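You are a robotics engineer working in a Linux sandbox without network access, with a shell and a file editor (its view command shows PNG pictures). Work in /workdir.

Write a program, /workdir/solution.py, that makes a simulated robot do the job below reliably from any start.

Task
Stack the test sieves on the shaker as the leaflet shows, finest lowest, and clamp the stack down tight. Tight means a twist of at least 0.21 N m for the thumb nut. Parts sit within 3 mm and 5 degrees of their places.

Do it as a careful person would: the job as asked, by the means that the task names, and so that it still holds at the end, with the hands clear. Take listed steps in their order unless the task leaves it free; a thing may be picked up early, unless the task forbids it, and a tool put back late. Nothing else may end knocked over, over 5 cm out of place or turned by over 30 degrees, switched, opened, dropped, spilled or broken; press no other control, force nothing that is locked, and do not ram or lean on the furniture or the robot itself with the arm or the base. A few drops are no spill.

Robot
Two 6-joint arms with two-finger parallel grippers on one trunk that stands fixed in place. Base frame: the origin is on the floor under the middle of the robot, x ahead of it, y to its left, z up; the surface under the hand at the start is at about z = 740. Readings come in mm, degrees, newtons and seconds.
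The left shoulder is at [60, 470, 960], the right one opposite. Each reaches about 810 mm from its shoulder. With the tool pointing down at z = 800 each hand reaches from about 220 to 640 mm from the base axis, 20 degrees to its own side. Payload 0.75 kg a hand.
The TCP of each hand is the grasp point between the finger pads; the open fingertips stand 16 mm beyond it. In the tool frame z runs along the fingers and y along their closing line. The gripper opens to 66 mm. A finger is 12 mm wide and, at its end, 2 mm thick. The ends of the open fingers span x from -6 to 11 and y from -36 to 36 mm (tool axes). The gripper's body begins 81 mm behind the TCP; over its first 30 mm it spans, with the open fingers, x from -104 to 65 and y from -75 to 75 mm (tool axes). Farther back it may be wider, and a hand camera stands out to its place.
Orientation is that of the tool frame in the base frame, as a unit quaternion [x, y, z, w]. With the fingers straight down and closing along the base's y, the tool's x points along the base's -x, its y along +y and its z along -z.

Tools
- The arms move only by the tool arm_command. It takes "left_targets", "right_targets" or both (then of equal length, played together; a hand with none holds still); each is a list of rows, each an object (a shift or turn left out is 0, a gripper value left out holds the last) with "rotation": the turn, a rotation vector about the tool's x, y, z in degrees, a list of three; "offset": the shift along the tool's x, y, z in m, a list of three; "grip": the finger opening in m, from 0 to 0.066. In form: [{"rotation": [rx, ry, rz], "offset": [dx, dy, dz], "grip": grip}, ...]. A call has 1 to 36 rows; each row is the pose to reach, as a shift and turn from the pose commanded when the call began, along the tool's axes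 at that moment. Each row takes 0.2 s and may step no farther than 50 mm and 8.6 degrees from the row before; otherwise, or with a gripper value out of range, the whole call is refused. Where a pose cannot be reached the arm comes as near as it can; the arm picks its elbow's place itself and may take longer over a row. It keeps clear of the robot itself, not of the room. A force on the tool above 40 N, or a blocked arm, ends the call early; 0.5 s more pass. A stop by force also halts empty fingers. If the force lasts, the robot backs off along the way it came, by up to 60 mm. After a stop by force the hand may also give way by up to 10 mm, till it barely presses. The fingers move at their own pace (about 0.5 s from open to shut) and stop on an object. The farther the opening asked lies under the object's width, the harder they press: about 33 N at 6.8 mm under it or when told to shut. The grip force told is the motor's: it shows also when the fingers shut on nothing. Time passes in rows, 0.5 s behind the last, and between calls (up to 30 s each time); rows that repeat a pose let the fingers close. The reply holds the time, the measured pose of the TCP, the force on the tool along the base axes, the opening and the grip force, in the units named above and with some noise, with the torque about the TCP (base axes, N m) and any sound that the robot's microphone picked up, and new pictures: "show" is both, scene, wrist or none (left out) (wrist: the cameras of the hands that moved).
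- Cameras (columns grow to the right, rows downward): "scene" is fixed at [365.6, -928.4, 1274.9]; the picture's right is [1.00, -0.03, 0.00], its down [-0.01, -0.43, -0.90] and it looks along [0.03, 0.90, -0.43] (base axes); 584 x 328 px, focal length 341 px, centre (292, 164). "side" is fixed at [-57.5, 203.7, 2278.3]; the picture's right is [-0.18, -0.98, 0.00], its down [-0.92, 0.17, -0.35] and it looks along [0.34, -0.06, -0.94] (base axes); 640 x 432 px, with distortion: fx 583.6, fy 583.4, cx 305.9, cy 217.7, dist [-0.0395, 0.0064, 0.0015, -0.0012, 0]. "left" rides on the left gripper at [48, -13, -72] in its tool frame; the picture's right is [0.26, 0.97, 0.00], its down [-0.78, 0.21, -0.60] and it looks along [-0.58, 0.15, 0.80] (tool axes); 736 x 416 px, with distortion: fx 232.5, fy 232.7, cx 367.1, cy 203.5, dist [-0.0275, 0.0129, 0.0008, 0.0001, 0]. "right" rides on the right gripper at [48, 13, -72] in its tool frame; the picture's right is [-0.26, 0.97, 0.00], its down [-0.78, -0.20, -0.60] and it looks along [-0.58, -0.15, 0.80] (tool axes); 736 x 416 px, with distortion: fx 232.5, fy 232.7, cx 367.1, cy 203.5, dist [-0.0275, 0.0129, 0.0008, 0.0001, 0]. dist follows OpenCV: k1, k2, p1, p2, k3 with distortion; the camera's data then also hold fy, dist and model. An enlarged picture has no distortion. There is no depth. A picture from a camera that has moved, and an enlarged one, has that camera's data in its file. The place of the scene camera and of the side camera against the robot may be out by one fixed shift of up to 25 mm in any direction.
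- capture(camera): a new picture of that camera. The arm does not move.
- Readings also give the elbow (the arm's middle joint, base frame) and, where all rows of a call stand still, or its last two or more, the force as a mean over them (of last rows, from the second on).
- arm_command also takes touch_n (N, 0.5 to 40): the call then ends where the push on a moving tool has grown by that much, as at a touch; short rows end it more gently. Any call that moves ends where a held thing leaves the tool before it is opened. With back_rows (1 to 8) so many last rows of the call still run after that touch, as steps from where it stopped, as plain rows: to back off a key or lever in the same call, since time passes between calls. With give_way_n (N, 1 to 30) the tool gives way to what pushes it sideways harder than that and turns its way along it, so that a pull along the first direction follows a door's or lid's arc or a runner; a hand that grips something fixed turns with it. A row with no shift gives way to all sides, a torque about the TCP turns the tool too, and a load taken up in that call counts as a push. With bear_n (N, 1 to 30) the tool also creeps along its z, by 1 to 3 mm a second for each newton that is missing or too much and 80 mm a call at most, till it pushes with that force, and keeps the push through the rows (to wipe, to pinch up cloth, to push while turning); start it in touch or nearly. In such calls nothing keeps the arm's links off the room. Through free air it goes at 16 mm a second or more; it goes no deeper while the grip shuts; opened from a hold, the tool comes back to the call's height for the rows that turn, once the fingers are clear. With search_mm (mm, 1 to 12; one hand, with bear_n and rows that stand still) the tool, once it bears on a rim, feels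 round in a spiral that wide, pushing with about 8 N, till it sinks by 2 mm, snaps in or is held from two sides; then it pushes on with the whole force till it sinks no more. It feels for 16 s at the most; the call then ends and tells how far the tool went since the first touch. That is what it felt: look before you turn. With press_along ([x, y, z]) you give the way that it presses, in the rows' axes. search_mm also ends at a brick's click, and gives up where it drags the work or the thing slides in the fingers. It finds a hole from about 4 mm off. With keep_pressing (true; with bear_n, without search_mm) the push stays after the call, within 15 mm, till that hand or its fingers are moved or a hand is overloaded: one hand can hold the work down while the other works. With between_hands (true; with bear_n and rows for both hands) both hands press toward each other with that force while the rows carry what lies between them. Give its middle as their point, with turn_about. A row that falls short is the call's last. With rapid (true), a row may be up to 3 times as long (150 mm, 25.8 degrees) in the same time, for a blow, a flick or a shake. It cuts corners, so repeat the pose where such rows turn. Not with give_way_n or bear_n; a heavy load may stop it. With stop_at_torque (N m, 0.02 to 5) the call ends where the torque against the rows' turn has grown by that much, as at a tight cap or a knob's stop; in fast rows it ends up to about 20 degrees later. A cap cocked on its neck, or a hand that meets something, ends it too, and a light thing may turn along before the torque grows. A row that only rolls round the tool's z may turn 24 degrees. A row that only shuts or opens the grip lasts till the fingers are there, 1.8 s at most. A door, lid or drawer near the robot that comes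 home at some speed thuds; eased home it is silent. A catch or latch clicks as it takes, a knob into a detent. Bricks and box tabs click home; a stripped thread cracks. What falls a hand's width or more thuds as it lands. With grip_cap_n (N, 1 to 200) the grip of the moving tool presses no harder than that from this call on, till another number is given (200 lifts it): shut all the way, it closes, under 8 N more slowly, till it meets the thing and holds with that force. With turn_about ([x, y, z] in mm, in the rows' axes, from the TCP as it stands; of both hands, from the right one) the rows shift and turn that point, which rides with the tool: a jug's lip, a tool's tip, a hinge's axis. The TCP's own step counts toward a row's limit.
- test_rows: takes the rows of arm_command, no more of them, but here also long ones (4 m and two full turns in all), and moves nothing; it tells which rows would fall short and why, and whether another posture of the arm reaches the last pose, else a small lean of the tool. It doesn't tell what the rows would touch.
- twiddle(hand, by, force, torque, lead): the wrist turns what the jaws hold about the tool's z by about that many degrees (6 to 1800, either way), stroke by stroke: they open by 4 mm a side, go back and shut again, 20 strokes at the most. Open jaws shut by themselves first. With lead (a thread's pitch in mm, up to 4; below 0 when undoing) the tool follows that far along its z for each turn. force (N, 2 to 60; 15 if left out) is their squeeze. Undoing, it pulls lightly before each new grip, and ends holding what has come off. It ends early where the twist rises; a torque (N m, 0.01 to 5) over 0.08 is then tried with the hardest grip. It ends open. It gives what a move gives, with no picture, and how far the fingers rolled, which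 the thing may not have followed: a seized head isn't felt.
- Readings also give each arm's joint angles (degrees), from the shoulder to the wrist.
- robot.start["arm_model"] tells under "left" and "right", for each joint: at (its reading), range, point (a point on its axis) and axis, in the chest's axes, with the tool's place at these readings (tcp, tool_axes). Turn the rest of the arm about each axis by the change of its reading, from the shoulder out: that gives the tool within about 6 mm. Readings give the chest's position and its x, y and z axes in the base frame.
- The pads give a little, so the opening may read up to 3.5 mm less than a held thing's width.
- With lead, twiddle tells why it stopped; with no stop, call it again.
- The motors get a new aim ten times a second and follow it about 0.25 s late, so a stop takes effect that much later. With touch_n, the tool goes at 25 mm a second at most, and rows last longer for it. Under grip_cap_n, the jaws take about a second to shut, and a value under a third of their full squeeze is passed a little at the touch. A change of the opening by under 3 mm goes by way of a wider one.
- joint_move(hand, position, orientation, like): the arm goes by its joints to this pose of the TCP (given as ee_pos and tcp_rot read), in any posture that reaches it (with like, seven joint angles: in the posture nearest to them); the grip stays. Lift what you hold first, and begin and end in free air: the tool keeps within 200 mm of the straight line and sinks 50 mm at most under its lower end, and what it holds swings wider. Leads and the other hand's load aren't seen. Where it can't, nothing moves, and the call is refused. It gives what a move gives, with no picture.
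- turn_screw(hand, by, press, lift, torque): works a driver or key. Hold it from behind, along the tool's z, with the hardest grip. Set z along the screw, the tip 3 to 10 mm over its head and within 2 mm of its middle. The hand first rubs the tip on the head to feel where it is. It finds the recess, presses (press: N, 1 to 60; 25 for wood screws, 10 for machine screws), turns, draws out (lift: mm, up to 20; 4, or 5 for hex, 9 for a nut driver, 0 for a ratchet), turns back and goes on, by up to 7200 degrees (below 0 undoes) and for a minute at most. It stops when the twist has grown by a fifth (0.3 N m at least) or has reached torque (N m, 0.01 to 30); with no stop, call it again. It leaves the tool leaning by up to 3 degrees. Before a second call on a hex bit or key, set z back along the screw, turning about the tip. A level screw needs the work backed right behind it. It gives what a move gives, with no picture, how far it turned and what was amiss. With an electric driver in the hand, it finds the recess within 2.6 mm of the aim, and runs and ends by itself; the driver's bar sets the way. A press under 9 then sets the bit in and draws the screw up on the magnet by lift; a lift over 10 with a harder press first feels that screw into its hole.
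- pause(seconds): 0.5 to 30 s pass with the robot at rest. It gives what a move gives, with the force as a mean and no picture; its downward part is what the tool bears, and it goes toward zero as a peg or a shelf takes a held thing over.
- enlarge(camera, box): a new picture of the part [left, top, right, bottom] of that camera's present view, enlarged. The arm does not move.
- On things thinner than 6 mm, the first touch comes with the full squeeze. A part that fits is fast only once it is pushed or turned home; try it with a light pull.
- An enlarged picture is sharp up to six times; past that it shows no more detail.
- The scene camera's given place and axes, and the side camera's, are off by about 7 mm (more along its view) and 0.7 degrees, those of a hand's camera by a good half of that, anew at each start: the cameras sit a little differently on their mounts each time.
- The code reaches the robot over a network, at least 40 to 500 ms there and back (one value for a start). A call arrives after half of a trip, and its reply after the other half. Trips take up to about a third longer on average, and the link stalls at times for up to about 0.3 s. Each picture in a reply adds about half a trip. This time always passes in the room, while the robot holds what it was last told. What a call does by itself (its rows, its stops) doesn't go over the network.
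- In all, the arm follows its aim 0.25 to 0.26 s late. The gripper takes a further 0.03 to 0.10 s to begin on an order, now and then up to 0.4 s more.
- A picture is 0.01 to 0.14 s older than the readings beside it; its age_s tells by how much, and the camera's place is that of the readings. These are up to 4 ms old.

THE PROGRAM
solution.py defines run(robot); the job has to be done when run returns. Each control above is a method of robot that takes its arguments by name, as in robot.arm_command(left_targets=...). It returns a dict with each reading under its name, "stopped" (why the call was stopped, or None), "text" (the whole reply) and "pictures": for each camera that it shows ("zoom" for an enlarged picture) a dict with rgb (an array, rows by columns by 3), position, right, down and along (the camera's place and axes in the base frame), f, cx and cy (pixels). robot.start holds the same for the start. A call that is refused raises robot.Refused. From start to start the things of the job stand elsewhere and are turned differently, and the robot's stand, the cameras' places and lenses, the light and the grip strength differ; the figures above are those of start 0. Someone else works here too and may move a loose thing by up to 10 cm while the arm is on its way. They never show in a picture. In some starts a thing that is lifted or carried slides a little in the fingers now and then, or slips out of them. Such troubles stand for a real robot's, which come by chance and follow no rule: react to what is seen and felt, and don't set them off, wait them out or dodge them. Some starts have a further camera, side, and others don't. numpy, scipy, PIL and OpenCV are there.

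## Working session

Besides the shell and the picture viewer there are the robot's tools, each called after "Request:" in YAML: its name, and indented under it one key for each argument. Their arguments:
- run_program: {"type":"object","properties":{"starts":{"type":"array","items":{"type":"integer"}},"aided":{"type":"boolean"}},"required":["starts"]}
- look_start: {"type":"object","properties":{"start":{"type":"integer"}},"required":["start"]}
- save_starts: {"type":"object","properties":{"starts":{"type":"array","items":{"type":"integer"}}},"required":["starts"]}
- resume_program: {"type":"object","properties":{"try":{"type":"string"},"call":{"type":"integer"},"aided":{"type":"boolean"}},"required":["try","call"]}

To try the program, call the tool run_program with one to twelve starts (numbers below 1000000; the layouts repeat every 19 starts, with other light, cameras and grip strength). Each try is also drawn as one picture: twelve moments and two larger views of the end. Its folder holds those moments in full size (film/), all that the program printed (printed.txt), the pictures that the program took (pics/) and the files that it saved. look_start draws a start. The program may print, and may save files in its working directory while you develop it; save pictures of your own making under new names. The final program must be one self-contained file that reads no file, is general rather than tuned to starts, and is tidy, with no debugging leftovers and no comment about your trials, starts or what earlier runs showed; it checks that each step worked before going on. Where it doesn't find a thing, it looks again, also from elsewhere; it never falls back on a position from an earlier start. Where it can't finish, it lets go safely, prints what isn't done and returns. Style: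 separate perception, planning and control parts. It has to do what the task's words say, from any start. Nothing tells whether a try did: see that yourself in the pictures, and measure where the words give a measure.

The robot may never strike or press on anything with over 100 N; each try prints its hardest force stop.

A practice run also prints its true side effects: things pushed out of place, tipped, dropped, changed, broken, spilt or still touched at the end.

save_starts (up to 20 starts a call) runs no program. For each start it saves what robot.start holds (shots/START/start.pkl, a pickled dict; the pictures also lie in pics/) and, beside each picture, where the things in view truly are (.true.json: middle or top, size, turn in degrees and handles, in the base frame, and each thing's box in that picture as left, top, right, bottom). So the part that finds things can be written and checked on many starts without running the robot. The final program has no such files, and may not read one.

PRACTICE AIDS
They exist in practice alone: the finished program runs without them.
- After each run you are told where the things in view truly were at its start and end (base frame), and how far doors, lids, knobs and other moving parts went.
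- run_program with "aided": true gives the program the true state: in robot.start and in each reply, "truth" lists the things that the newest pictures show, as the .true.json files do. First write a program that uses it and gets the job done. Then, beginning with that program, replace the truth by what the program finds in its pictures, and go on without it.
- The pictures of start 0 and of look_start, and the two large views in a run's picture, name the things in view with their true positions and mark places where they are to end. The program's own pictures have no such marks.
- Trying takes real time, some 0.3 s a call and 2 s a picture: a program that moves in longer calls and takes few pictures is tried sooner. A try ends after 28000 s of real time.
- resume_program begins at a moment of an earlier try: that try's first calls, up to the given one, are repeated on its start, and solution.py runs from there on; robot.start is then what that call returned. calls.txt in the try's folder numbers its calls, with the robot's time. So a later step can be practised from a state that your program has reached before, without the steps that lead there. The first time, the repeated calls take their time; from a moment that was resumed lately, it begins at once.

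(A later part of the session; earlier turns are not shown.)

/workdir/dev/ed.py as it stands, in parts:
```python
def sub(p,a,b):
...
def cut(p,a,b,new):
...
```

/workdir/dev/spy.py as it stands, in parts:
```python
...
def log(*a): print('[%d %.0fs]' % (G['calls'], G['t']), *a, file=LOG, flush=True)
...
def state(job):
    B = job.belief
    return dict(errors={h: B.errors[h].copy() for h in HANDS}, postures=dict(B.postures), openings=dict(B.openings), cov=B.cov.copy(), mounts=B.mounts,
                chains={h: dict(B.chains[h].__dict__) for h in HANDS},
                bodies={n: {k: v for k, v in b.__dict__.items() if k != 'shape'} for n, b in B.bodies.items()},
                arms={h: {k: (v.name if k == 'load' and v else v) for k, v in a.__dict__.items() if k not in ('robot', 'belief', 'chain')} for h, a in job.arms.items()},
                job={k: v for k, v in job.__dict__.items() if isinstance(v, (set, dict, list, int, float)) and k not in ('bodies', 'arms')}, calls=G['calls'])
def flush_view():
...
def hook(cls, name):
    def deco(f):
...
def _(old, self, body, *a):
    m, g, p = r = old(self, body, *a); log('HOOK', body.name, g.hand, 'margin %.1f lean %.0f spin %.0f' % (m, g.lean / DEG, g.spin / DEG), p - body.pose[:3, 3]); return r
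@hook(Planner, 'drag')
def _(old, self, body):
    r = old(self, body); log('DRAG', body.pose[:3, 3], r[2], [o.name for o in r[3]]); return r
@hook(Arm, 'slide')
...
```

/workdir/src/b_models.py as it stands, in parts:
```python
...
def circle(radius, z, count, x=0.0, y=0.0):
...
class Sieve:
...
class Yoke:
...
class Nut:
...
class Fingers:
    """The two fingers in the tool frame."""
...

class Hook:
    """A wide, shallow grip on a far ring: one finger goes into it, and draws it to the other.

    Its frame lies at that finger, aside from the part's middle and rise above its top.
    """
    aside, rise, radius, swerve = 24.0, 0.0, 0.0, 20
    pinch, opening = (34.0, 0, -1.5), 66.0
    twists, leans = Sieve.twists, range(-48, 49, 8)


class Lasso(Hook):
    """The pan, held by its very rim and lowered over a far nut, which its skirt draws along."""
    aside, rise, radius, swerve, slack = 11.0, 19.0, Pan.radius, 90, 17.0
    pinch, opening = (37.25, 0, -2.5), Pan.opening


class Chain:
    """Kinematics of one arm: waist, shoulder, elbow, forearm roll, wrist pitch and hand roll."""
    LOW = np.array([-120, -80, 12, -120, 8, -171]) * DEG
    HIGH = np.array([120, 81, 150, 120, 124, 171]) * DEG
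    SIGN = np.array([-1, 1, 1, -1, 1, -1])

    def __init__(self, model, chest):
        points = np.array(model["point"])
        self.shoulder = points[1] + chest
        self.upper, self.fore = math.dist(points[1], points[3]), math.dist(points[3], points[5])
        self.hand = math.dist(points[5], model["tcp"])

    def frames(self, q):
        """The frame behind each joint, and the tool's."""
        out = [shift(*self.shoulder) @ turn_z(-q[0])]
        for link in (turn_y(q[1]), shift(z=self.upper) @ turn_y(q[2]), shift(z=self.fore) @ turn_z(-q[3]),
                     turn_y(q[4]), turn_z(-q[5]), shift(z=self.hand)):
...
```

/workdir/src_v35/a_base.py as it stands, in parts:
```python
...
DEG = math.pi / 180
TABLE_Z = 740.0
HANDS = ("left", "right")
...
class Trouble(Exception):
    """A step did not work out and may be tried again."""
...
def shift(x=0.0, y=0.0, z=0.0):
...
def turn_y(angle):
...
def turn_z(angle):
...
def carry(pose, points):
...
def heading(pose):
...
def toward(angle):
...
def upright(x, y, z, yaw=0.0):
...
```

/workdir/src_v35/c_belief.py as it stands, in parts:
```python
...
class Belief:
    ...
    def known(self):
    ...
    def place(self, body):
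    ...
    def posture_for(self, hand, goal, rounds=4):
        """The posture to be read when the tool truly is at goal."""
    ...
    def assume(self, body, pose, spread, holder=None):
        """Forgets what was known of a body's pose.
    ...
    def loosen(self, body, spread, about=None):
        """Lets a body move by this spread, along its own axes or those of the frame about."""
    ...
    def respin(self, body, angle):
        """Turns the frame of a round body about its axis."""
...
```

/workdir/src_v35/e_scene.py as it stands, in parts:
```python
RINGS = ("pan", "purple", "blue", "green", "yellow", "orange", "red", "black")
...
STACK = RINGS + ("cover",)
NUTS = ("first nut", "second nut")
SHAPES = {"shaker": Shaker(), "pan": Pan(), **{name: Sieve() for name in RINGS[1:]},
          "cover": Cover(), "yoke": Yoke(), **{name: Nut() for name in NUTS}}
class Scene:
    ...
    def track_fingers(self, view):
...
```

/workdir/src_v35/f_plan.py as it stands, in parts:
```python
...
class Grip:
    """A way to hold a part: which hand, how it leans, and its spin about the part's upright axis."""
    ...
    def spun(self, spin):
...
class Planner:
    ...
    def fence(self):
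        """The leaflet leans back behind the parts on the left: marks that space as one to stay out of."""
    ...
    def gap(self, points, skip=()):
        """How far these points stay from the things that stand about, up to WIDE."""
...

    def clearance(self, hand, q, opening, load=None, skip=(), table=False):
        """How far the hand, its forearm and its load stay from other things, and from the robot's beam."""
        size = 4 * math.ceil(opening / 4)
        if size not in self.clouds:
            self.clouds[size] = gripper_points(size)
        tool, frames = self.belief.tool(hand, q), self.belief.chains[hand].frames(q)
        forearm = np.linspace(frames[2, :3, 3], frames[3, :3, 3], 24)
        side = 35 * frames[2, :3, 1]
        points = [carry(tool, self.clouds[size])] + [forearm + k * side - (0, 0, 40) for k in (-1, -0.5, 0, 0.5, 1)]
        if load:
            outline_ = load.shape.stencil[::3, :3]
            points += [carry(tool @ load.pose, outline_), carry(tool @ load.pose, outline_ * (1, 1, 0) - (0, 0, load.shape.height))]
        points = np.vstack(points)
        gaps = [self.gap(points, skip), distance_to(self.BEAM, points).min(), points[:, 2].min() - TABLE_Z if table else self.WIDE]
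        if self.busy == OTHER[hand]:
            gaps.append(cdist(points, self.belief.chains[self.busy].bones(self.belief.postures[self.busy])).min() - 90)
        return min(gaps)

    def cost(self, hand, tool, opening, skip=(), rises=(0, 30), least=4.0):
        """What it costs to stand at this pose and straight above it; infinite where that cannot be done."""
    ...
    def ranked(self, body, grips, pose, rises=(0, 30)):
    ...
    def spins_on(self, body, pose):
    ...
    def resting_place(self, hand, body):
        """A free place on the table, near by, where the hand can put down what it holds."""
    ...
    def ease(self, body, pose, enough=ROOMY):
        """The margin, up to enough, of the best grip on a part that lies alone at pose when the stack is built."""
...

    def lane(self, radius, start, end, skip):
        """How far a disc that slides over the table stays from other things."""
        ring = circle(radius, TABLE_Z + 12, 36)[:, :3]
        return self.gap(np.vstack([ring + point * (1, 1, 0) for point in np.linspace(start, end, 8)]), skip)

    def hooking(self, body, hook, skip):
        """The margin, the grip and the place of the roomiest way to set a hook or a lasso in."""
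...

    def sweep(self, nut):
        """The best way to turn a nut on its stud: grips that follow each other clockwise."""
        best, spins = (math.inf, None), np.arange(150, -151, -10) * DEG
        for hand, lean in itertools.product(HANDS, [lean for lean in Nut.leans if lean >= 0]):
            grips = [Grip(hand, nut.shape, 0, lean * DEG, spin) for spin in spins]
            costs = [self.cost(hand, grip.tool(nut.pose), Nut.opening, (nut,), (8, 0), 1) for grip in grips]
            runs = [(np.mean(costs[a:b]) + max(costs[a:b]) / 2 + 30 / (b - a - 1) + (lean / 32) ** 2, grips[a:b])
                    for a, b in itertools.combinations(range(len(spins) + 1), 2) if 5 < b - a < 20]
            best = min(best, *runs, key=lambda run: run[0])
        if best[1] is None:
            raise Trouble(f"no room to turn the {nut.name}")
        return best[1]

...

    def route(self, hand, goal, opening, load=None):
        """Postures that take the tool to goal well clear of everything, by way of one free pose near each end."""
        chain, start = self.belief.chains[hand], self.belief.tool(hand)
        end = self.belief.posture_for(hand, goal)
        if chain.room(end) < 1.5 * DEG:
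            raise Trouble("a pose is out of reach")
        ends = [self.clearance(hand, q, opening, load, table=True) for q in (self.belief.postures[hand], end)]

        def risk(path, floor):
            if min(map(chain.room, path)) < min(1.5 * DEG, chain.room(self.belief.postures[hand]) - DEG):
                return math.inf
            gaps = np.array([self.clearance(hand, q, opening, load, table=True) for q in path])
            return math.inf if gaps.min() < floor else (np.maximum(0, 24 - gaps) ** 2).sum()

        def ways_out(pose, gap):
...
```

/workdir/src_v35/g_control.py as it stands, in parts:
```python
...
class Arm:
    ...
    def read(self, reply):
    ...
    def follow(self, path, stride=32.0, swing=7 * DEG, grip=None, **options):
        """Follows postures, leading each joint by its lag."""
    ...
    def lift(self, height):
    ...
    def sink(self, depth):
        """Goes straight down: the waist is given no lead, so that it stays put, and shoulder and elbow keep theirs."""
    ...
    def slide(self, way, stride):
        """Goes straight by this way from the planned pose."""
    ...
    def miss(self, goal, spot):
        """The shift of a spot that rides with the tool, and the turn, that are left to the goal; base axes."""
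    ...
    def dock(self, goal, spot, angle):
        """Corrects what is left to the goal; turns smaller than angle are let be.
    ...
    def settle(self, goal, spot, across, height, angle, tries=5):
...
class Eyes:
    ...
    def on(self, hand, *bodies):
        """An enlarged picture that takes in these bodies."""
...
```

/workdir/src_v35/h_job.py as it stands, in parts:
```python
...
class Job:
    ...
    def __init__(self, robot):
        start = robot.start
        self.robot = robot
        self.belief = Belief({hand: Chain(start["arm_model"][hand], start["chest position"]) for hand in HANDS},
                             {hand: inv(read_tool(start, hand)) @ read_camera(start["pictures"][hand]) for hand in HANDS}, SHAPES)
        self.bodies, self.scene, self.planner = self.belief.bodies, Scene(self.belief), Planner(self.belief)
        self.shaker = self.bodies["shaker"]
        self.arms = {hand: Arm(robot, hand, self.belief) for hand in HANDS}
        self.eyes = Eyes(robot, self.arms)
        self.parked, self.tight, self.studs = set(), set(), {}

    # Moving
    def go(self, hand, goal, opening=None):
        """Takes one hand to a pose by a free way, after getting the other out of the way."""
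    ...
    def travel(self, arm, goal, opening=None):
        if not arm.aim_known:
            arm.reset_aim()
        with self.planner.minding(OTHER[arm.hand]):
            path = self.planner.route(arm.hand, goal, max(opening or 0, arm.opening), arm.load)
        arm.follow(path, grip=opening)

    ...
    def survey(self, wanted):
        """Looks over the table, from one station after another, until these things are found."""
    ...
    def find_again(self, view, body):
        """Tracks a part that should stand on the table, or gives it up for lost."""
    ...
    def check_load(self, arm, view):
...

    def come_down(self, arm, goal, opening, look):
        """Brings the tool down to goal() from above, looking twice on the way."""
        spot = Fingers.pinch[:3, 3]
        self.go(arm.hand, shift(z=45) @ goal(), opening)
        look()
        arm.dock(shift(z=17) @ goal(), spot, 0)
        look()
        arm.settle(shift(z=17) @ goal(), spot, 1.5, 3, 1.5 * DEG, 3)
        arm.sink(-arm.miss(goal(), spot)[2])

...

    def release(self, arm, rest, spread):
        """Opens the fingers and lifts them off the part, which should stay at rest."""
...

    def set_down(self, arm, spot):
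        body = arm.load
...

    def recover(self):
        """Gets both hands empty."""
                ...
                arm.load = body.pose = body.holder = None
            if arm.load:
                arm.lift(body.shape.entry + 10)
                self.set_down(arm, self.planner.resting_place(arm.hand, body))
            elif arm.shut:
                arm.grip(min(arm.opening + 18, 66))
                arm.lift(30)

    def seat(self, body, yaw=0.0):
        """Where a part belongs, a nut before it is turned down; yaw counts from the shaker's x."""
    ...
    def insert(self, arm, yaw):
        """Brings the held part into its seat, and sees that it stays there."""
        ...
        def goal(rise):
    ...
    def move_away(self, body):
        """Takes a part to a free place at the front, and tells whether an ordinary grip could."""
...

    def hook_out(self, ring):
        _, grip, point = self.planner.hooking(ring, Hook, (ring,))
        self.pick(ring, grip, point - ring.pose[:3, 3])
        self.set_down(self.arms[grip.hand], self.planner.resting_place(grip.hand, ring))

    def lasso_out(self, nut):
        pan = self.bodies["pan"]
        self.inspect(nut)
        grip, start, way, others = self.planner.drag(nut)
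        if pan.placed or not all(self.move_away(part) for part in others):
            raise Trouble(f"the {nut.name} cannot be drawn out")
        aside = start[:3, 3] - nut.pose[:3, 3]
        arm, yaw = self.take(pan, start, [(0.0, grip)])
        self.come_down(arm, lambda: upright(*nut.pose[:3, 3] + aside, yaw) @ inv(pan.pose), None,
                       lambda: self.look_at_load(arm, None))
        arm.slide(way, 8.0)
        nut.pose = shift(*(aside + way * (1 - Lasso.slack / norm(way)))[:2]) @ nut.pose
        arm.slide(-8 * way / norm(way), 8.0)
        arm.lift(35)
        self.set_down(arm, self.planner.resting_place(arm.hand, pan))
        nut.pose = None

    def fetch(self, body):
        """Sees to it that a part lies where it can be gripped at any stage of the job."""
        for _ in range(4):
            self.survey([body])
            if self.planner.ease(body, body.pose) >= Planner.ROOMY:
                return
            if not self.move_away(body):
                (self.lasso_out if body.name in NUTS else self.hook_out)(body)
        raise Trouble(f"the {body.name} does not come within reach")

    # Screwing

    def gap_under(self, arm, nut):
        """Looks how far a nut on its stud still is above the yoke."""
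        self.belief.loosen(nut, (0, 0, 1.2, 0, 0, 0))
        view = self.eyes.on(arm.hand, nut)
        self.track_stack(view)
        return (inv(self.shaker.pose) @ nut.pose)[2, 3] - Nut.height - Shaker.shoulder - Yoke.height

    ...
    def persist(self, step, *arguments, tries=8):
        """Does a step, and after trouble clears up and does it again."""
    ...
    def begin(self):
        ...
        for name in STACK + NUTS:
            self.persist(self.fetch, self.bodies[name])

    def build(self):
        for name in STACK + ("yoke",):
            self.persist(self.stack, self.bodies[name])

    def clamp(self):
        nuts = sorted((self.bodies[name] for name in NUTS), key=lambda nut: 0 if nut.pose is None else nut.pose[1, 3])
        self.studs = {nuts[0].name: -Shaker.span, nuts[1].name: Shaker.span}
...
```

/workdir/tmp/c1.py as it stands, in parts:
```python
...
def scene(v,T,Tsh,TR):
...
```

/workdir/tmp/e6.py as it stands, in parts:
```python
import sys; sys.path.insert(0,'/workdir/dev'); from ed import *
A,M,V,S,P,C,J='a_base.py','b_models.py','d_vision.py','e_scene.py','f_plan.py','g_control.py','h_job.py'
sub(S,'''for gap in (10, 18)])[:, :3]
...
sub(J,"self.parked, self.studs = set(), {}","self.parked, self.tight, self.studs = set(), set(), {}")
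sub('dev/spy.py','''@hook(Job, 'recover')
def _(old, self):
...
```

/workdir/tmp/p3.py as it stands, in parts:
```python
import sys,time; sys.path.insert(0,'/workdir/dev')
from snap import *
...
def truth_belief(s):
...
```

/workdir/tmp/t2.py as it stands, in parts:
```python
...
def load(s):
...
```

```bash
cd /workdir && cat dev/ed.py && python - <<'E'
import sys; sys.path.insert(0,'/workdir/dev')
from ed import *
cut('b_models.py','class Hook:','class Chain:','''class Hook:
    """A wide, shallow grip on a far ring: one finger goes into it, and draws it to the other.

    Its frame lies at that finger, aside from the ring's middle.
    """
    aside, swerve = 24.0, 20
    pinch, opening = (34.0, 0, -1.5), 66.0
    twists, leans = Sieve.twists, range(-48, 49, 8)


class Rake:
    """The yoke, gripped near one end and swung down between the fingers, so that it lengthens them."""
    pinch, opening, swing, light_grip = (-66.0, 0, -6.5), Yoke.opening, 94 * DEG, 4
    twists, leans = (0,), (24, 32, 40)
    tip = np.array([Yoke.radius, 0, -Yoke.height])
    slack = 10.0

    @classmethod
    def stood(cls, pose, angle):
        """The yoke's pose when it is raised about its tip by this angle."""
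        return pose @ shift(*cls.tip) @ turn_y(angle) @ shift(*-cls.tip)

    @classmethod
    def behind(cls, nut, course, pitch, skew):
        """The yoke's pose for drawing a nut along course: its tip is just off the table, its underside faces the nut."""
        pose = turn_z(course + math.pi) @ turn_y(pitch) @ turn_z(skew)
        rise = 3 + Yoke.half_width * abs(pose[2, 1])
        face = cls.tip + ((Nut.height - rise) / pose[2, 0], 0, 0)
        return shift(*nut[:3, 3] - (Nut.radius + cls.slack) * toward(course) - carry(pose, face)) @ pose


''')
sub('f_plan.py','''    def clearance(self, hand, q, opening, load=None, skip=(), table=False):''','''    def clearance(self, hand, q, opening, skip=(), table=False):''')
sub('f_plan.py','''        if load:
            outline_ = load.shape.stencil[::3, :3]
            points += [carry(tool @ load.pose, outline_), carry(tool @ load.pose, outline_ * (1, 1, 0) - (0, 0, load.shape.height))]
''','''        for load in self.belief.known():
            if load.holder == hand:
                top = load.shape.stencil[::3, :3]
                points.append(carry(tool @ load.pose, np.r_[top, top * (1, 1, 0) - (0, 0, load.shape.height)]))
''')
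sub('f_plan.py','def route(self, hand, goal, opening, load=None):','def route(self, hand, goal, opening):')
sub('f_plan.py','self.clearance(hand, q, opening, load, table=True) for q in (self','self.clearance(hand, q, opening, table=True) for q in (self')
sub('f_plan.py','self.clearance(hand, q, opening, load, table=True) for q in path','self.clearance(hand, q, opening, table=True) for q in path')
sub('h_job.py','max(opening or 0, arm.opening), arm.load)','max(opening or 0, arm.opening))')
cut('f_plan.py','    def lane(self','    def sweep(self','''    def hooking(self, ring):
        """The roomiest grip that hooks a far ring, and where it sets in, from the ring's middle."""
        def setting(grip, angles):
            side, swerve, lean = np.clip(angles, (-720, -Hook.swerve, -52), (720, Hook.swerve, 52)) * DEG
            grip, aside = Grip(grip.hand, Hook, grip.twist, lean, side + swerve), Hook.aside * toward(side)
            return max(self.margin(grip, shift(*ring.pose[:3, 3] + aside), (ring,)), -99), grip, aside

        seeds = [(grip, np.array([side, grip.spin, grip.lean]) / DEG) for side in self.SPINS
                 for grip in self.grips(Hook, (-Hook.swerve * DEG, Hook.swerve * DEG))]
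        found = []
        for grip, angles in sorted(seeds, key=lambda seed: -setting(*seed)[0])[:6]:
            simplex = angles - np.r_[np.zeros((1, 3)), np.diag((10, 8, 3) * np.sign(angles + 0.1))]
            found.append(setting(grip, minimize(lambda x: -setting(grip, x)[0], angles, method="Nelder-Mead",
                                                options={"initial_simplex": simplex, "maxfev": 80}).x))
        margin, grip, aside = max(found, key=lambda option: option[0])
        if margin < 3:
            raise Trouble(f"the {ring.name} lies out of reach")
        return grip, aside

    def rake_grip(self, yoke):
        """The best grip for taking up the yoke as a rake."""
        grips = self.ranked(yoke, self.grips(Rake, self.spins_on(yoke, yoke.pose)), yoke.pose, (0, 75, 150))
        if not grips:
            raise Trouble("the yoke cannot be taken by its end")
        return grips[0][1]

    def raking(self, yoke, nut, length=75.0):
        """The next pull with the held yoke that brings a nut nearer: its course, the yoke's pitch and skew, and the way."""
        hand, best = yoke.holder, (math.inf, None)
        inward = (self.belief.chains[hand].shoulder - nut.pose[:3, 3]) * (1, 1, 0)
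        rim = carry(nut.pose, circle(Nut.radius, -6, 24)[:, :3])
        for course in sorted(np.arange(48) * 7.5 * DEG, key=lambda course: -toward(course) @ inward)[:24]:
            way = length * toward(course)
            lane = self.gap(np.vstack([rim + share * way for share in np.linspace(0.2, 1, 6)]), (nut,))
            effort = ((self.WIDE - lane) / 10) ** 2 - 6 * toward(course) @ inward / norm(inward)
            for pitch, skew in itertools.product(np.array([74, 66, 58, 50]) * DEG, np.arange(-32, 33, 8) * DEG):
                total = effort + (skew / (24 * DEG)) ** 2 + (pitch / (16 * DEG) - 4) ** 2 / 2
                tool = Rake.behind(nut.pose, course, pitch, skew) @ inv(yoke.pose)
                for step in (0, 0, 0), (0, 0, 35), way / 2, way:
                    if lane > 5 and total < best[0]:
                        total += self.cost(hand, shift(*step) @ tool, Yoke.width, (nut,), (0,)) / 2
                if lane > 5:
                    best = min(best, (total, (course, pitch, skew), way), key=lambda option: option[0])
        if best[1] is None:
            raise Trouble(f"no free way to draw the {nut.name} out")
        return best[1:]

''')
cut('h_job.py','    def hook_out(self','    # Screwing','''    def hook_out(self, ring):
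        grip, aside = self.planner.hooking(ring)
        self.pick(ring, grip, aside)
        self.set_down(self.arms[grip.hand], self.planner.resting_place(grip.hand, ring))

    def pivot(self, arm, angle):
        """Swings the held yoke between the fingers by this angle, about its tip, which rests on the table."""
        yoke, tool = arm.load, self.belief.tool(arm.hand, arm.plan)
        pinch = (inv(yoke.pose) @ Fingers.pinch)[:3, 3]
        poses = [Rake.stood(tool @ yoke.pose, part) for part in np.linspace(0, angle, 12)]
        tools = [shift(*carry(pose, pinch) - carry(poses[0], pinch)) @ tool for pose in poses]
        arm.follow([self.belief.posture_for(arm.hand, tool) for tool in tools[1:]], 12.0)
        yoke.pose = inv(tools[-1]) @ poses[-1]
        self.belief.loosen(yoke, (2, 0.5, 2, 1.5, 3, 1), Fingers.pinch)

    def take_rake(self):
        """Takes the yoke by one end with a light grip, stands it up and then holds it fast."""
        yoke = self.bodies["yoke"]
        self.survey([yoke])
        grip = self.planner.rake_grip(yoke)
        arm = self.arms[grip.hand]
        self.belief.respin(yoke, grip.spin - heading(yoke.pose))
        self.approach(yoke, grip)
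        self.rake_rest = yoke.pose, Rake.swing - grip.lean
        try:
            arm.grip(0, grip_cap_n=Rake.light_grip)
            self.hold(arm, yoke, yoke.pose, 1)
            self.pivot(arm, self.rake_rest[1])
        finally:
            arm.grip(0, grip_cap_n=200)
        arm.lift(22)
        self.check_load(arm, self.eyes.on(arm.hand, yoke))
        return arm

    def lay_rake_down(self, arm):
        yoke, (rest, angle) = arm.load, self.rake_rest
        self.go(arm.hand, shift(z=25) @ Rake.stood(rest, angle) @ inv(yoke.pose))
        arm.lift(-25)
        self.pivot(arm, -angle)
        self.rake_rest = None
        arm.lift(15)
        self.set_down(arm, rest)

    def rake_out(self, nut):
        """Draws a nut out from behind the shaker with the yoke, pull by pull."""
        arm = self.take_rake()
        yoke = arm.load

        def look():
            view = self.eyes.on(arm.hand, yoke, nut)
            self.check_load(arm, view)
            self.find_again(view, nut)

        for _ in range(8):
            if self.planner.ease(nut, nut.pose, 1.5 * Planner.ROOMY) >= 1.5 * Planner.ROOMY:
                break
            angles, way = self.planner.raking(yoke, nut)
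            self.come_down(arm, lambda: Rake.behind(nut.pose, *angles) @ inv(yoke.pose), None, look,
                           carry(yoke.pose, Rake.tip), 26)
            arm.slide(way * (1 + Rake.slack / norm(way)), 8.0)
            arm.slide(-way * Rake.slack / norm(way) + (0, 0, 30), 12.0)
            self.belief.assume(nut, shift(*way) @ nut.pose, (18, 18, 0.1, 0.1, 0.1, 1))
            look()
        self.lay_rake_down(arm)

    def fetch(self, body):
        """Sees to it that a part lies where it can be gripped at any stage of the job.

        A nut that no grip reaches has to wait until the rings are out of the way.
        """
        for _ in range(3):
            self.survey([body])
            if self.planner.ease(body, body.pose) >= Planner.ROOMY or self.move_away(body):
                return
            if body.name in RINGS:
                self.hook_out(body)
            elif body.name in NUTS and self.bodies["cover"].placed and not self.bodies["yoke"].placed:
                self.rake_out(body)
            else:
                return
        raise Trouble(f"the {body.name} does not come within reach")

''')
cut('h_job.py','    def come_down(self','    def release(self','''    def come_down(self, arm, goal, opening, look, spot=Fingers.pinch[:3, 3], hover=17):
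        """Brings the tool down to goal() from above, looking twice on the way; spot is what matters most."""
        self.go(arm.hand, shift(z=hover + 28) @ goal(), opening)
        look()
        arm.dock(shift(z=hover) @ goal(), spot, 0)
        look()
        arm.settle(shift(z=hover) @ goal(), spot, 1.5, 3, 1.5 * DEG, 3)
        arm.sink(-arm.miss(goal(), spot)[2])

    def approach(self, body, grip, aside=np.zeros(3)):
        """Brings the open fingers round a part; a hook sets in aside from the part's middle."""
        arm, spin = self.arms[grip.hand], grip.spin - heading(body.pose)
        self.come_down(arm, lambda: shift(*aside) @ grip.spun(heading(body.pose) + spin).tool(body.pose), grip.shape.opening,
                       lambda: self.find_again(self.eyes.on(arm.hand, body), body))

    def hold(self, arm, body, pose, doubt):
        """Notes that the fingers have closed on a part, which is now about at pose."""
        arm.load, body.placed = body, False
        self.belief.assume(body, inv(arm.tool()) @ pose, doubt * np.array((1.2, 1.2, 0.8, 1.5, 1.5, 0.7)), arm.hand)

    def pick(self, body, grip, aside=np.zeros(3)):
        arm = self.arms[grip.hand]
        self.approach(body, grip, aside)
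        arm.grip(0)
        drawn = aside + (grip.shape.pinch[0] - body.shape.pinch[0]) * toward(grip.spin)
        self.hold(arm, body, shift(*drawn) @ body.pose, 1 + norm(drawn) / 15)
        arm.lift(22)
        self.check_load(arm, self.eyes.on(arm.hand, body))

''')
sub('h_job.py','''            if arm.load:
                arm.lift(body.shape.entry + 10)
''','''            if arm.load and self.rake_rest:
                self.lay_rake_down(arm)
            elif arm.load:
                arm.lift(body.shape.entry + 10)
''')
sub('h_job.py','''                arm.grip(min(arm.opening + 18, 66))
                arm.lift(30)
''','''                arm.grip(min(arm.opening + 18, 66))
                arm.lift(30)
        self.rake_rest = None
''')
sub('h_job.py','''        self.parked, self.tight, self.studs = set(), set(), {}
''','''        self.parked, self.tight, self.studs, self.rake_rest = set(), set(), {}, None
''')
sub('h_job.py','''        for name in STACK + ("yoke",):
            self.persist(self.stack, self.bodies[name])

    def clamp(self):
''','''        for name in STACK:
            self.persist(self.stack, self.bodies[name])

    def clamp(self):
        for name in NUTS:
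            self.persist(self.fetch, self.bodies[name], tries=4)
        self.persist(self.stack, self.bodies["yoke"])
''')
sub('h_job.py','self.persist(self.fetch, self.bodies[name])\n','self.persist(self.fetch, self.bodies[name], tries=4)\n')
s=open('dev/spy.py').read()
s=s.replace("lasso_out","rake_out").replace("m, g, p = r = old(self, body, *a); log('HOOK', body.name, g.hand, 'margin %.1f lean %.0f spin %.0f' % (m, g.lean / DEG, g.spin / DEG), p - body.pose[:3, 3]); return r","g, p = r = old(self, body, *a); log('HOOK', body.name, g.hand, 'lean %.0f spin %.0f' % (g.lean / DEG, g.spin / DEG), p); return r")
s=s.replace("""@hook(Planner, 'drag')
def _(old, self, body):
    r = old(self, body); log('DRAG', body.pose[:3, 3], r[2], [o.name for o in r[3]]); return r""","""@hook(Planner, 'raking')
def _(old, self, yoke, body):
    t = time.process_time(); r = old(self, yoke, body); log('DRAG', body.pose[:3, 3], np.array(r[0]) / DEG, r[1], 'held', (inv(Fingers.pinch) @ yoke.pose)[:3, 0], (inv(yoke.pose) @ Fingers.pinch)[:3, 3], '%.1fs' % (time.process_time() - t)); return r""")
s=s.replace("isinstance(v, (set, dict, list, int, float))","isinstance(v, (set, dict, list, int, float, tuple))")
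open('dev/spy.py','w').write(s)
E
cat > tmp/u2.py <<'E'
import sys,time; sys.path.insert(0,'/workdir/tmp')
from p3 import *
FAR=((0,NUTS[0]),(6,NUTS[0]),(11,NUTS[0]),(12,NUTS[0]),(17,NUTS[1]))
for s,n in FAR:
    B=truth_belief(s); P=Planner(B); P.fence(); nut=B.bodies[n]; y=B.bodies['yoke']; z=6.5
    for k in STACK: z+=SHAPES[k].pitch; B.bodies[k].pose=B.bodies['shaker'].pose@shift(z=z); B.bodies[k].placed=True
    g=P.rake_grip(y); print(s,g.hand,g.lean/DEG,g.spin/DEG)
    B.respin(y,g.spin-heading(y.pose)); T=g.tool(y.pose); a=Rake.swing-g.lean
    pinch=(inv(y.pose)@T@Fingers.pinch)[:3,3]; st=Rake.stood(y.pose,a); T=shift(*carry(st,pinch)-carry(y.pose,pinch))@T
    y.pose=inv(T)@st; y.holder=g.hand; print('  held',y.pose[:3,0])
    for i in range(8):
        t=time.time(); e=P.ease(nut,nut.pose,18)
        if e>=18: break
        ang,way=P.raking(y,nut); T=Rake.behind(nut.pose,*ang)@inv(y.pose); q=B.posture_for(g.hand,T)
        print('  ',nut.pose[:2,3],'ease %.1f'%e,np.array(ang)/DEG,(q/DEG).round(),'gap %.1f'%P.clearance(g.hand,q,24,skip=(nut,)),'%.1fs'%(time.time()-t))
        nut.pose=shift(*way)@nut.pose
    print('  ->',nut.pose[:2,3])
E
python tmp/u2.py
```

```text
def sub(p,a,b):
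    p='/workdir/src/'+p if '/' not in p else '/workdir/'+p; s=open(p).read(); assert a in s,(p,a); open(p,'w').write(s.replace(a,b))
def cut(p,a,b,new):
    p='/workdir/src/'+p if '/' not in p else '/workdir/'+p; s=open(p).read(); i=s.index(a); j=s.index(b,i+1) if b else len(s); open(p,'w').write(s[:i]+new+s[j:])
0 right 24.0 324.0
  held [0.07 0.   1.  ]
   [621.  72.] ease -5.5 [270.  50. -16.] [-37.  69.  32. -33.  43.  65.] gap 12.9 0.2s
   [621.  -3.] ease -10.9 [247.5  58.   -8. ] [-37.  62.  38. -15.  46.  36.] gap 25.3 0.2s
  -> [592.3  -72.29]
6 right 24.0 -4.0
  held [0.07 0.   1.  ]
   [602.  30.] ease -10.6 [270.  50.  -8.] [-31.  67.  33. -40.  53.  73.] gap 14.7 0.2s
   [602. -45.] ease -7.0 [270.  58.  -8.] [-28.  60.  41. -32.  57.  73.] gap 20.9 0.3s
  -> [ 602. -120.]Traceback (most recent call last):
  File "/workdir/tmp/u2.py", line 7, in <module>
    g=P.rake_grip(y); print(s,g.hand,g.lean/DEG,g.spin/DEG)
  File "src", line 1207, in rake_grip
lib.Trouble: the yoke cannot be taken by its end
```

```bash
cd /workdir && python - <<'E'
import sys; sys.path.insert(0,'/workdir/dev')
from ed import *
cut('b_models.py','class Rake:','    @classmethod\n    def behind','''class Rake:
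    """The yoke, gripped near one end and swung down between the fingers, so that it lengthens them."""
    pinch, opening, light_grip = (-66.0, 0, -6.5), Yoke.opening, 4
    twists, leans = (0,), (-16, -8, 0, 8, 16, 24, 32)
    tip, slack = np.array([Yoke.radius, 0, -Yoke.height]), 10.0
    raised, raised_lean = 60 * DEG, 33 * DEG

    @classmethod
    def stood(cls, pose, angle):
        """The yoke's pose when it is raised about its tip by this angle."""
        return pose @ shift(*cls.tip) @ turn_y(angle) @ shift(*-cls.tip)

    @classmethod
    def arc(cls, tool, pose, angle, lean):
        """The tool's poses while it raises the yoke from pose by this angle, and itself leans by so much more."""
        pinch = (inv(pose) @ tool @ Fingers.pinch)[:3, 3]
        return [shift(*carry(cls.stood(pose, share * angle), pinch) - carry(pose, pinch))
                @ tool @ Fingers.pinch @ turn_y(-share * lean) @ inv(Fingers.pinch) for share in np.linspace(0, 1, 13)]

''')
cut('f_plan.py','    def rake_grip(self','    def raking(self','''    def rake_grip(self, yoke):
        """The best grip for taking up the yoke as a rake."""
        def cost(grip):
            arc = Rake.arc(grip.tool(yoke.pose), yoke.pose @ turn_z(grip.spin - heading(yoke.pose)),
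                           Rake.raised, Rake.raised_lean - grip.lean)
            return abs(grip.lean) + sum(self.cost(grip.hand, tool, Rake.opening, (yoke,)) for tool in arc[::4])

        grip = min(self.grips(Rake, self.spins_on(yoke, yoke.pose)), key=cost)
        if cost(grip) == math.inf:
            raise Trouble("the yoke cannot be taken by its end")
        return grip

''')
cut('h_job.py','    def pivot(self','    def rake_out(self','''    def pivot(self, arm, angle, lean):
        """Swings the held yoke between the fingers, about its tip, which rests on the table."""
        yoke, tool = arm.load, self.belief.tool(arm.hand, arm.plan)
        arc = Rake.arc(tool, tool @ yoke.pose, angle, lean)
        arm.follow([self.belief.posture_for(arm.hand, pose) for pose in arc[1:]], 12.0)
        yoke.pose = inv(arc[-1]) @ Rake.stood(tool @ yoke.pose, angle)
        self.belief.loosen(yoke, (2, 0.5, 2, 1.5, 3, 1), Fingers.pinch)

    def take_rake(self):
        """Takes the yoke by one end with a light grip, stands it up and then holds it fast."""
        yoke = self.bodies["yoke"]
        self.survey([yoke])
        grip = self.planner.rake_grip(yoke)
        arm, lean = self.arms[grip.hand], Rake.raised_lean - grip.lean
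        self.belief.respin(yoke, grip.spin - heading(yoke.pose))
        self.approach(yoke, grip)
        self.rake_rest = yoke.pose, lean
        try:
            arm.grip(0, grip_cap_n=Rake.light_grip)
            self.hold(arm, yoke, yoke.pose, 1)
            self.pivot(arm, Rake.raised, lean)
        finally:
            arm.grip(0, grip_cap_n=200)
        arm.lift(22)
        self.check_load(arm, self.eyes.on(arm.hand, yoke))
        return arm

    def lay_rake_down(self, arm):
        yoke, (rest, lean) = arm.load, self.rake_rest
        self.go(arm.hand, shift(z=25) @ Rake.stood(rest, Rake.raised) @ inv(yoke.pose))
        arm.lift(-25)
        self.pivot(arm, -Rake.raised, -lean)
        self.rake_rest = None
        self.leave(arm)

''')
cut('h_job.py','    def set_down(self','    def recover(self','''    def leave(self, arm):
        """Lets go of a part that stands on the table."""
        body, now = arm.load, self.belief.place(arm.load)
        if not self.release(arm, upright(*now[:2, 3], TABLE_Z + body.shape.height, heading(now)), (2, 2, 0.1, 0.1, 0.1, 1)):
            body.pose = None

    def set_down(self, arm, spot):
        body = arm.load
        self.go(arm.hand, shift(z=25) @ spot @ inv(body.pose))
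        self.check_load(arm, self.eyes.on(arm.hand, body))
        arm.dock(shift(z=8) @ spot @ inv(body.pose), body.pose[:3, 3], 0)
        arm.sink(self.belief.place(body)[2, 3] - spot[2, 3] + 2.5)
        self.leave(arm)

''')
sub('f_plan.py','np.array([74, 66, 58, 50])','np.array([72, 64, 56, 48, 40])')
sub('tmp/u2.py',"""T=g.tool(y.pose); a=Rake.swing-g.lean
    pinch=(inv(y.pose)@T@Fingers.pinch)[:3,3]; st=Rake.stood(y.pose,a); T=shift(*carry(st,pinch)-carry(y.pose,pinch))@T""","""T=Rake.arc(g.tool(y.pose),y.pose,Rake.raised,Rake.raised_lean-g.lean)[-1]; st=Rake.stood(y.pose,Rake.raised)""")
E
python tmp/u2.py; python - <<'E'
import sys,time; sys.path.insert(0,'/workdir/tmp')
from p3 import *
for s in range(19):
    B=truth_belief(s); P=Planner(B); P.fence(); y=B.bodies['yoke']; z=6.5
    for k in STACK: z+=SHAPES[k].pitch; B.bodies[k].pose=B.bodies['shaker'].pose@shift(z=z); B.bodies[k].placed=True
    try: g=P.rake_grip(y); print(s,y.pose[:2,3],round(heading(y.pose)/DEG),g.hand,round(g.lean/DEG),round(g.spin/DEG))
    except Trouble as e: print(s,y.pose[:2,3],round(heading(y.pose)/DEG),e)
E
```

```text
0 right 0.0 324.0
  held [0.05 0.   1.  ]
   [621.  72.] ease -5.5 [255.  40.  -8.] [-36.  65.  46. -53.  30.  74.] gap 18.6 0.3s
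   [601.59  -0.44] ease -11.5 [262.5  56.   -8. ] [-33.  61.  40. -28.  50.  60.] gap 20.5 0.3s
  -> [591.8 -74.8]
6 right 0.0 -4.0
  held [ 0.05 -0.    1.  ]
   [602.  30.] ease -10.6 [270.  48.  -8.] [-31.  67.  36. -42.  52.  76.] gap 20.0 0.2s
   [602. -45.] ease -7.0 [270.  56.  -8.] [-27.  59.  44. -34.  55.  75.] gap 21.0 0.3s
  -> [ 602. -120.]
11 right -8.0 7.0
  held [0.05 0.   1.  ]
   [644.  54.] ease -2.0 [232.5  40.    8. ] [-33.  68.  41. -49.  32.  57.] gap 6.1 0.3s
   [598.34  -5.5 ] ease -11.5 [270.  56.  -8.] [-31.  64.  35. -31.  57.  68.] gap 17.3 0.2s
   [598.34 -80.5 ] ease 4.1 [270.  64.  -8.] [-28.  58.  42. -24.  61.  68.] gap 18.4 0.3s
  -> [ 598.34 -155.5 ]
12 right 0.0 305.0
  held [0.05 0.   1.  ]
   [594.  59.] ease -14.3 [270.  40.  -8.] [-31.  67.  42. -57.  46.  88.] gap 12.5 0.4s
   [594. -16.] ease -12.7 [270.  56.  -8.] [-30.  61.  40. -33.  55.  71.] gap 14.2 0.3s
   [594. -91.] ease 10.6 [232.5  64.    0. ] [-31.  52.  52. -13.  50.  28.] gap 24.7 0.2s
  -> [ 548.34 -150.5 ]
17 right 0.0 9.0
  held [0.05 0.   1.  ]
   [666.  78.] ease -19.6 [262.5  40.  -16. ] [-35.  73.  31. -45.  33.  70.] gap 9.9 0.2s
   [656.21   3.64] ease -47.0 [262.5  56.  -16. ] [-34.  66.  32. -20.  46.  53.] gap 18.4 0.2s
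  -> [646.42 -70.72]
0 [ 444. -385.] 144 right 0 324
1 [ 464. -491.] -19 right 0 -19
2 [ 413. -275.] 69 right 0 69
3 [ 588. -385.] 24 right 0 24
4 [ 423. -469.] 35 right 0 35
5 [ 545. -204.] -41 right 0 -41
6 [ 496. -358.] -4 right 0 -4
7 [ 447. -384.] -16 right 0 -16
8 [ 395. -382.] 22 right -8 22
9 [ 340. -369.] 65 right -8 65
10 [ 519. -386.] -23 right 0 -23
11 [ 412. -351.] 7 right -8 7
12 [ 465. -448.] 125 right 0 305
13 [ 391. -442.] -97 right 0 83
14 [ 464. -265.] 13 right 0 13
15 [ 559. -302.] -179 right 0 1
16 [ 595. -366.] 97 right 0 97
17 [ 573. -353.] -171 right 0 9
18 [ 607. -403.] -179 right 0 1
```

```bash
cd /workdir && python - <<'E'
import sys; sys.path.insert(0,'/workdir/dev')
from ed import *
sub('f_plan.py',"total += self.cost(hand, shift(*step) @ tool, Yoke.width, (nut,), (0,)) / 2","total += self.cost(hand, shift(*step) @ tool, Yoke.width, (nut,), (0,), 8)")
E
python tmp/u2.py
cat > dev/t_rake.py <<'E'
def main(robot):
    job = Job(robot)
    for hand in HANDS: job.scene.track_fingers(job.eyes.lenses[hand])
    job.survey(job.bodies.values())
    nut = max((job.bodies[n] for n in NUTS), key=lambda b: b.pose[0, 3])
    job.persist(job.rake_out, nut, tries=2)
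    log('AT', nut.pose[:3, 3], job.bodies['yoke'].pose[:3, 3])
E
python dev/build.py spy.py t_rake.py
```

```text
0 right 0.0 324.0
  held [0.05 0.   1.  ]
   [621.  72.] ease -5.5 [262.5  40.   -8. ] [-33.  70.  37. -53.  40.  78.] gap 21.1 0.3s
   [611.21  -2.36] ease -8.7 [255.  56.  -8.] [-35.  60.  42. -23.  45.  50.] gap 27.9 0.2s
  -> [591.8 -74.8]
6 right 0.0 -4.0
  held [ 0.05 -0.    1.  ]
   [602.  30.] ease -10.6 [270.  48.  -8.] [-31.  67.  36. -42.  52.  76.] gap 20.0 0.2s
   [602. -45.] ease -7.0 [270.  56.  -8.] [-27.  59.  44. -34.  55.  75.] gap 21.0 0.3s
  -> [ 602. -120.]
11 right -8.0 7.0
  held [0.05 0.   1.  ]
   [644.  54.] ease -2.0 [262.5  40.   -8. ] [-30.  73.  30. -51.  44.  76.] gap 10.4 0.3s
   [634.21 -20.36] ease -8.0 [247.5  48.    0. ] [-28.  62.  44. -41.  44.  63.] gap 21.4 0.2s
   [605.51 -89.65] ease 12.6 [262.5  64.   -8. ] [-28.  55.  46. -22.  56.  61.] gap 25.0 0.3s
  -> [ 595.72 -164.01]
12 right 0.0 305.0
  held [0.05 0.   1.  ]
   [594.  59.] ease -14.3 [270.  40.  -8.] [-31.  67.  42. -57.  46.  88.] gap 12.5 0.4s
   [594. -16.] ease -12.7 [270.  56.  -8.] [-30.  61.  40. -33.  55.  71.] gap 14.2 0.3s
   [594. -91.] ease 10.6 [232.5  64.    0. ] [-31.  52.  52. -13.  50.  28.] gap 24.7 0.2s
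  -> [ 548.34 -150.5 ]
17 right 0.0 9.0
  held [0.05 0.   1.  ]
   [666.  78.] ease -19.6 [277.5  40.  -24. ] [-32.  75.  31. -55.  37.  88.] gap 15.9 0.2s
   [675.79   3.64] ease -51.2 [247.5  48.   -8. ] [-32.  68.  34. -28.  39.  49.] gap 30.0 0.2s
  -> [647.09 -65.65]
2205 lines
```

Request:
run_program:
  starts: [0,11,19,30]
  aided: true

```text
start 0: the program ran to its end; ended at 80 s after 48 calls; force stops 0; side effects: sieve yoke is still touched; picture: runs/038_start0/film.png
truly, at the start (base frame, mm): catch pan middle [408.0, 396.0, 752.0], turned 129.0 degrees; test sieve middle [492.0, -106.0, 752.0], turned -23.0 degrees; test sieve middle [334.0, 263.0, 752.0], turned -137.0 degrees; test sieve middle [561.0, -237.0, 752.0], turned 145.0 degrees; test sieve middle [585.0, 254.0, 752.0], turned -15.0 degrees; test sieve middle [380.0, -232.0, 752.0], turned 4.0 degrees; test sieve middle [461.0, 272.0, 752.0], turned -30.0 degrees; test sieve middle [341.0, 77.0, 752.0], turned -62.0 degrees; sieve cover middle [550.0, 438.0, 753.0], turned 21.0 degrees; clamp yoke middle [444.0, -385.0, 747.0], turned 144.0 degrees; thumb nut middle [621.0, 72.0, 749.0], turned -150.0 degrees; thumb nut middle [302.0, -266.0, 749.0], turned -118.0 degrees
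truly, at the end (base frame, mm): catch pan middle [408.0, 396.0, 752.0], turned 129.0 degrees; test sieve middle [492.0, -106.0, 752.0], turned -23.0 degrees; test sieve middle [334.0, 263.0, 752.0], turned -137.0 degrees; test sieve middle [561.0, -237.0, 752.0], turned 145.0 degrees; test sieve middle [585.0, 254.0, 752.0], turned -15.0 degrees; test sieve middle [380.0, -232.0, 752.0], turned 4.0 degrees; test sieve middle [461.0, 272.0, 752.0], turned -30.0 degrees; test sieve middle [341.0, 77.0, 752.0], turned -62.0 degrees; sieve cover middle [550.0, 438.0, 753.0], turned 21.0 degrees; clamp yoke middle [482.0, -416.0, 843.0], turned 142.0 degrees; thumb nut middle [621.0, 72.0, 749.0], turned -150.0 degrees; thumb nut middle [302.0, -266.0, 749.0], turned -118.0 degrees
nner.ROOMY) >= 1.5 * Planner.ROOMY:
       ~~~~~~~~~~~~~~~~~^^^^^^^^^^^^^^^^^^^^^^^^^^^^^^^^^^^^
  File "solution.py", line 1170, in ease
    for grip in self.grips(body.shape, self.spins_on(body, pose)):
                                       ~~~~~~~~~~~~~^^^^^^^^^^^^
  File "solution.py", line 1071, in spins_on
    return heading(pose) + (np.array([0, math.pi]) if body.shape.period else self.SPINS)
           ~~~~~~~^^^^^^
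  File "solution.py", line 83, in heading
    return math.atan2(pose[1, 0], pose[0, 0])
                      ~~~~^^^^^^
TypeError: 'NoneType' object is not subscriptable

start 11: the program ran to its end; ended at 122 s after 62 calls; force stops 0; side effects: none; picture: runs/038_start11/film.png
truly, at the start (base frame, mm): catch pan middle [442.0, 242.0, 752.0], turned 120.0 degrees; test sieve middle [335.0, 20.0, 752.0], turned 120.0 degrees; test sieve middle [316.0, 144.0, 752.0], turned -70.0 degrees; test sieve middle [591.0, -203.0, 752.0], turned -89.0 degrees; test sieve middle [567.0, 234.0, 752.0], turned -133.0 degrees; test sieve middle [471.0, -447.0, 752.0], turned 137.0 degrees; test sieve middle [336.0, 383.0, 752.0], turned 161.0 degrees; test sieve middle [338.0, -166.0, 752.0], turned 126.0 degrees; sieve cover middle [462.0, 436.0, 753.0], turned 137.0 degrees; clamp yoke middle [412.0, -351.0, 747.0], turned 7.0 degrees; thumb nut middle [644.0, 54.0, 749.0], turned -15.0 degrees; thumb nut middle [545.0, -115.0, 749.0], turned 131.0 degrees
truly, at the end (base frame, mm): catch pan middle [442.0, 242.0, 752.0], turned 120.0 degrees; test sieve middle [335.0, 20.0, 752.0], turned 120.0 degrees; test sieve middle [316.0, 144.0, 752.0], turned -70.0 degrees; test sieve middle [591.0, -203.0, 752.0], turned -89.0 degrees; test sieve middle [567.0, 234.0, 752.0], turned -133.0 degrees; test sieve middle [471.0, -447.0, 752.0], turned 137.0 degrees; test sieve middle [336.0, 383.0, 752.0], turned 161.0 degrees; test sieve middle [338.0, -166.0, 752.0], turned 126.0 degrees; sieve cover middle [462.0, 436.0, 753.0], turned 137.0 degrees; clamp yoke middle [408.0, -350.0, 747.0], turned 6.0 degrees; thumb nut middle [634.0, -143.0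, 749.0], turned -22.0 degrees; thumb nut middle [545.0, -115.0, 749.0], turned 131.0 degrees

start 19: the program ran to its end; ended at 88 s after 53 calls; force stops 0; side effects: none; picture: runs/038_start19/film.png
truly, at the start (base frame, mm): catch pan middle [408.0, 396.0, 752.0], turned 129.0 degrees; test sieve middle [492.0, -106.0, 752.0], turned -23.0 degrees; test sieve middle [334.0, 263.0, 752.0], turned -137.0 degrees; test sieve middle [560.0, -237.0, 752.0], turned 145.0 degrees; test sieve middle [585.0, 254.0, 752.0], turned -15.0 degrees; test sieve middle [380.0, -232.0, 752.0], turned 4.0 degrees; test sieve middle [461.0, 272.0, 752.0], turned -30.0 degrees; test sieve middle [341.0, 77.0, 752.0], turned -62.0 degrees; sieve cover middle [551.0, 438.0, 753.0], turned 21.0 degrees; clamp yoke middle [444.0, -386.0, 747.0], turned 144.0 degrees; thumb nut middle [621.0, 71.0, 749.0], turned -150.0 degrees; thumb nut middle [302.0, -266.0, 749.0], turned -118.0 degrees
truly, at the end (base frame, mm): catch pan middle [408.0, 396.0, 752.0], turned 129.0 degrees; test sieve middle [492.0, -106.0, 752.0], turned -23.0 degrees; test sieve middle [334.0, 263.0, 752.0], turned -137.0 degrees; test sieve middle [560.0, -237.0, 752.0], turned 145.0 degrees; test sieve middle [585.0, 254.0, 752.0], turned -15.0 degrees; test sieve middle [380.0, -232.0, 752.0], turned 4.0 degrees; test sieve middle [461.0, 272.0, 752.0], turned -30.0 degrees; test sieve middle [341.0, 77.0, 752.0], turned -62.0 degrees; sieve cover middle [551.0, 438.0, 753.0], turned 21.0 degrees; clamp yoke middle [440.0, -382.0, 747.0], turned 143.0 degrees; thumb nut middle [597.0, -57.0, 749.0], turned -150.0 degrees; thumb nut middle [302.0, -266.0, 749.0], turned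 -118.0 degrees

start 30: the program ran to its end; ended at 103 s after 66 calls; force stops 0; side effects: none; picture: runs/038_start30/film.png
truly, at the start (base frame, mm): catch pan middle [441.0, 242.0, 752.0], turned 120.0 degrees; test sieve middle [335.0, 20.0, 752.0], turned 120.0 degrees; test sieve middle [316.0, 144.0, 752.0], turned -70.0 degrees; test sieve middle [591.0, -203.0, 752.0], turned -89.0 degrees; test sieve middle [567.0, 234.0, 752.0], turned -133.0 degrees; test sieve middle [471.0, -446.0, 752.0], turned 137.0 degrees; test sieve middle [336.0, 383.0, 752.0], turned 161.0 degrees; test sieve middle [338.0, -166.0, 752.0], turned 126.0 degrees; sieve cover middle [462.0, 436.0, 753.0], turned 137.0 degrees; clamp yoke middle [412.0, -351.0, 747.0], turned 7.0 degrees; thumb nut middle [644.0, 54.0, 749.0], turned -15.0 degrees; thumb nut middle [545.0, -114.0, 749.0], turned 131.0 degrees
truly, at the end (base frame, mm): catch pan middle [441.0, 242.0, 752.0], turned 120.0 degrees; test sieve middle [335.0, 20.0, 752.0], turned 120.0 degrees; test sieve middle [316.0, 144.0, 752.0], turned -70.0 degrees; test sieve middle [591.0, -203.0, 752.0], turned -89.0 degrees; test sieve middle [567.0, 234.0, 752.0], turned -133.0 degrees; test sieve middle [471.0, -446.0, 752.0], turned 137.0 degrees; test sieve middle [336.0, 383.0, 752.0], turned 161.0 degrees; test sieve middle [338.0, -166.0, 752.0], turned 126.0 degrees; sieve cover middle [462.0, 436.0, 753.0], turned 137.0 degrees; clamp yoke middle [405.0, -351.0, 747.0], turned 7.0 degrees; thumb nut middle [581.0, -134.0, 749.0], turned -25.0 degrees; thumb nut middle [545.0, -114.0, 749.0], turned 131.0 degrees
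```

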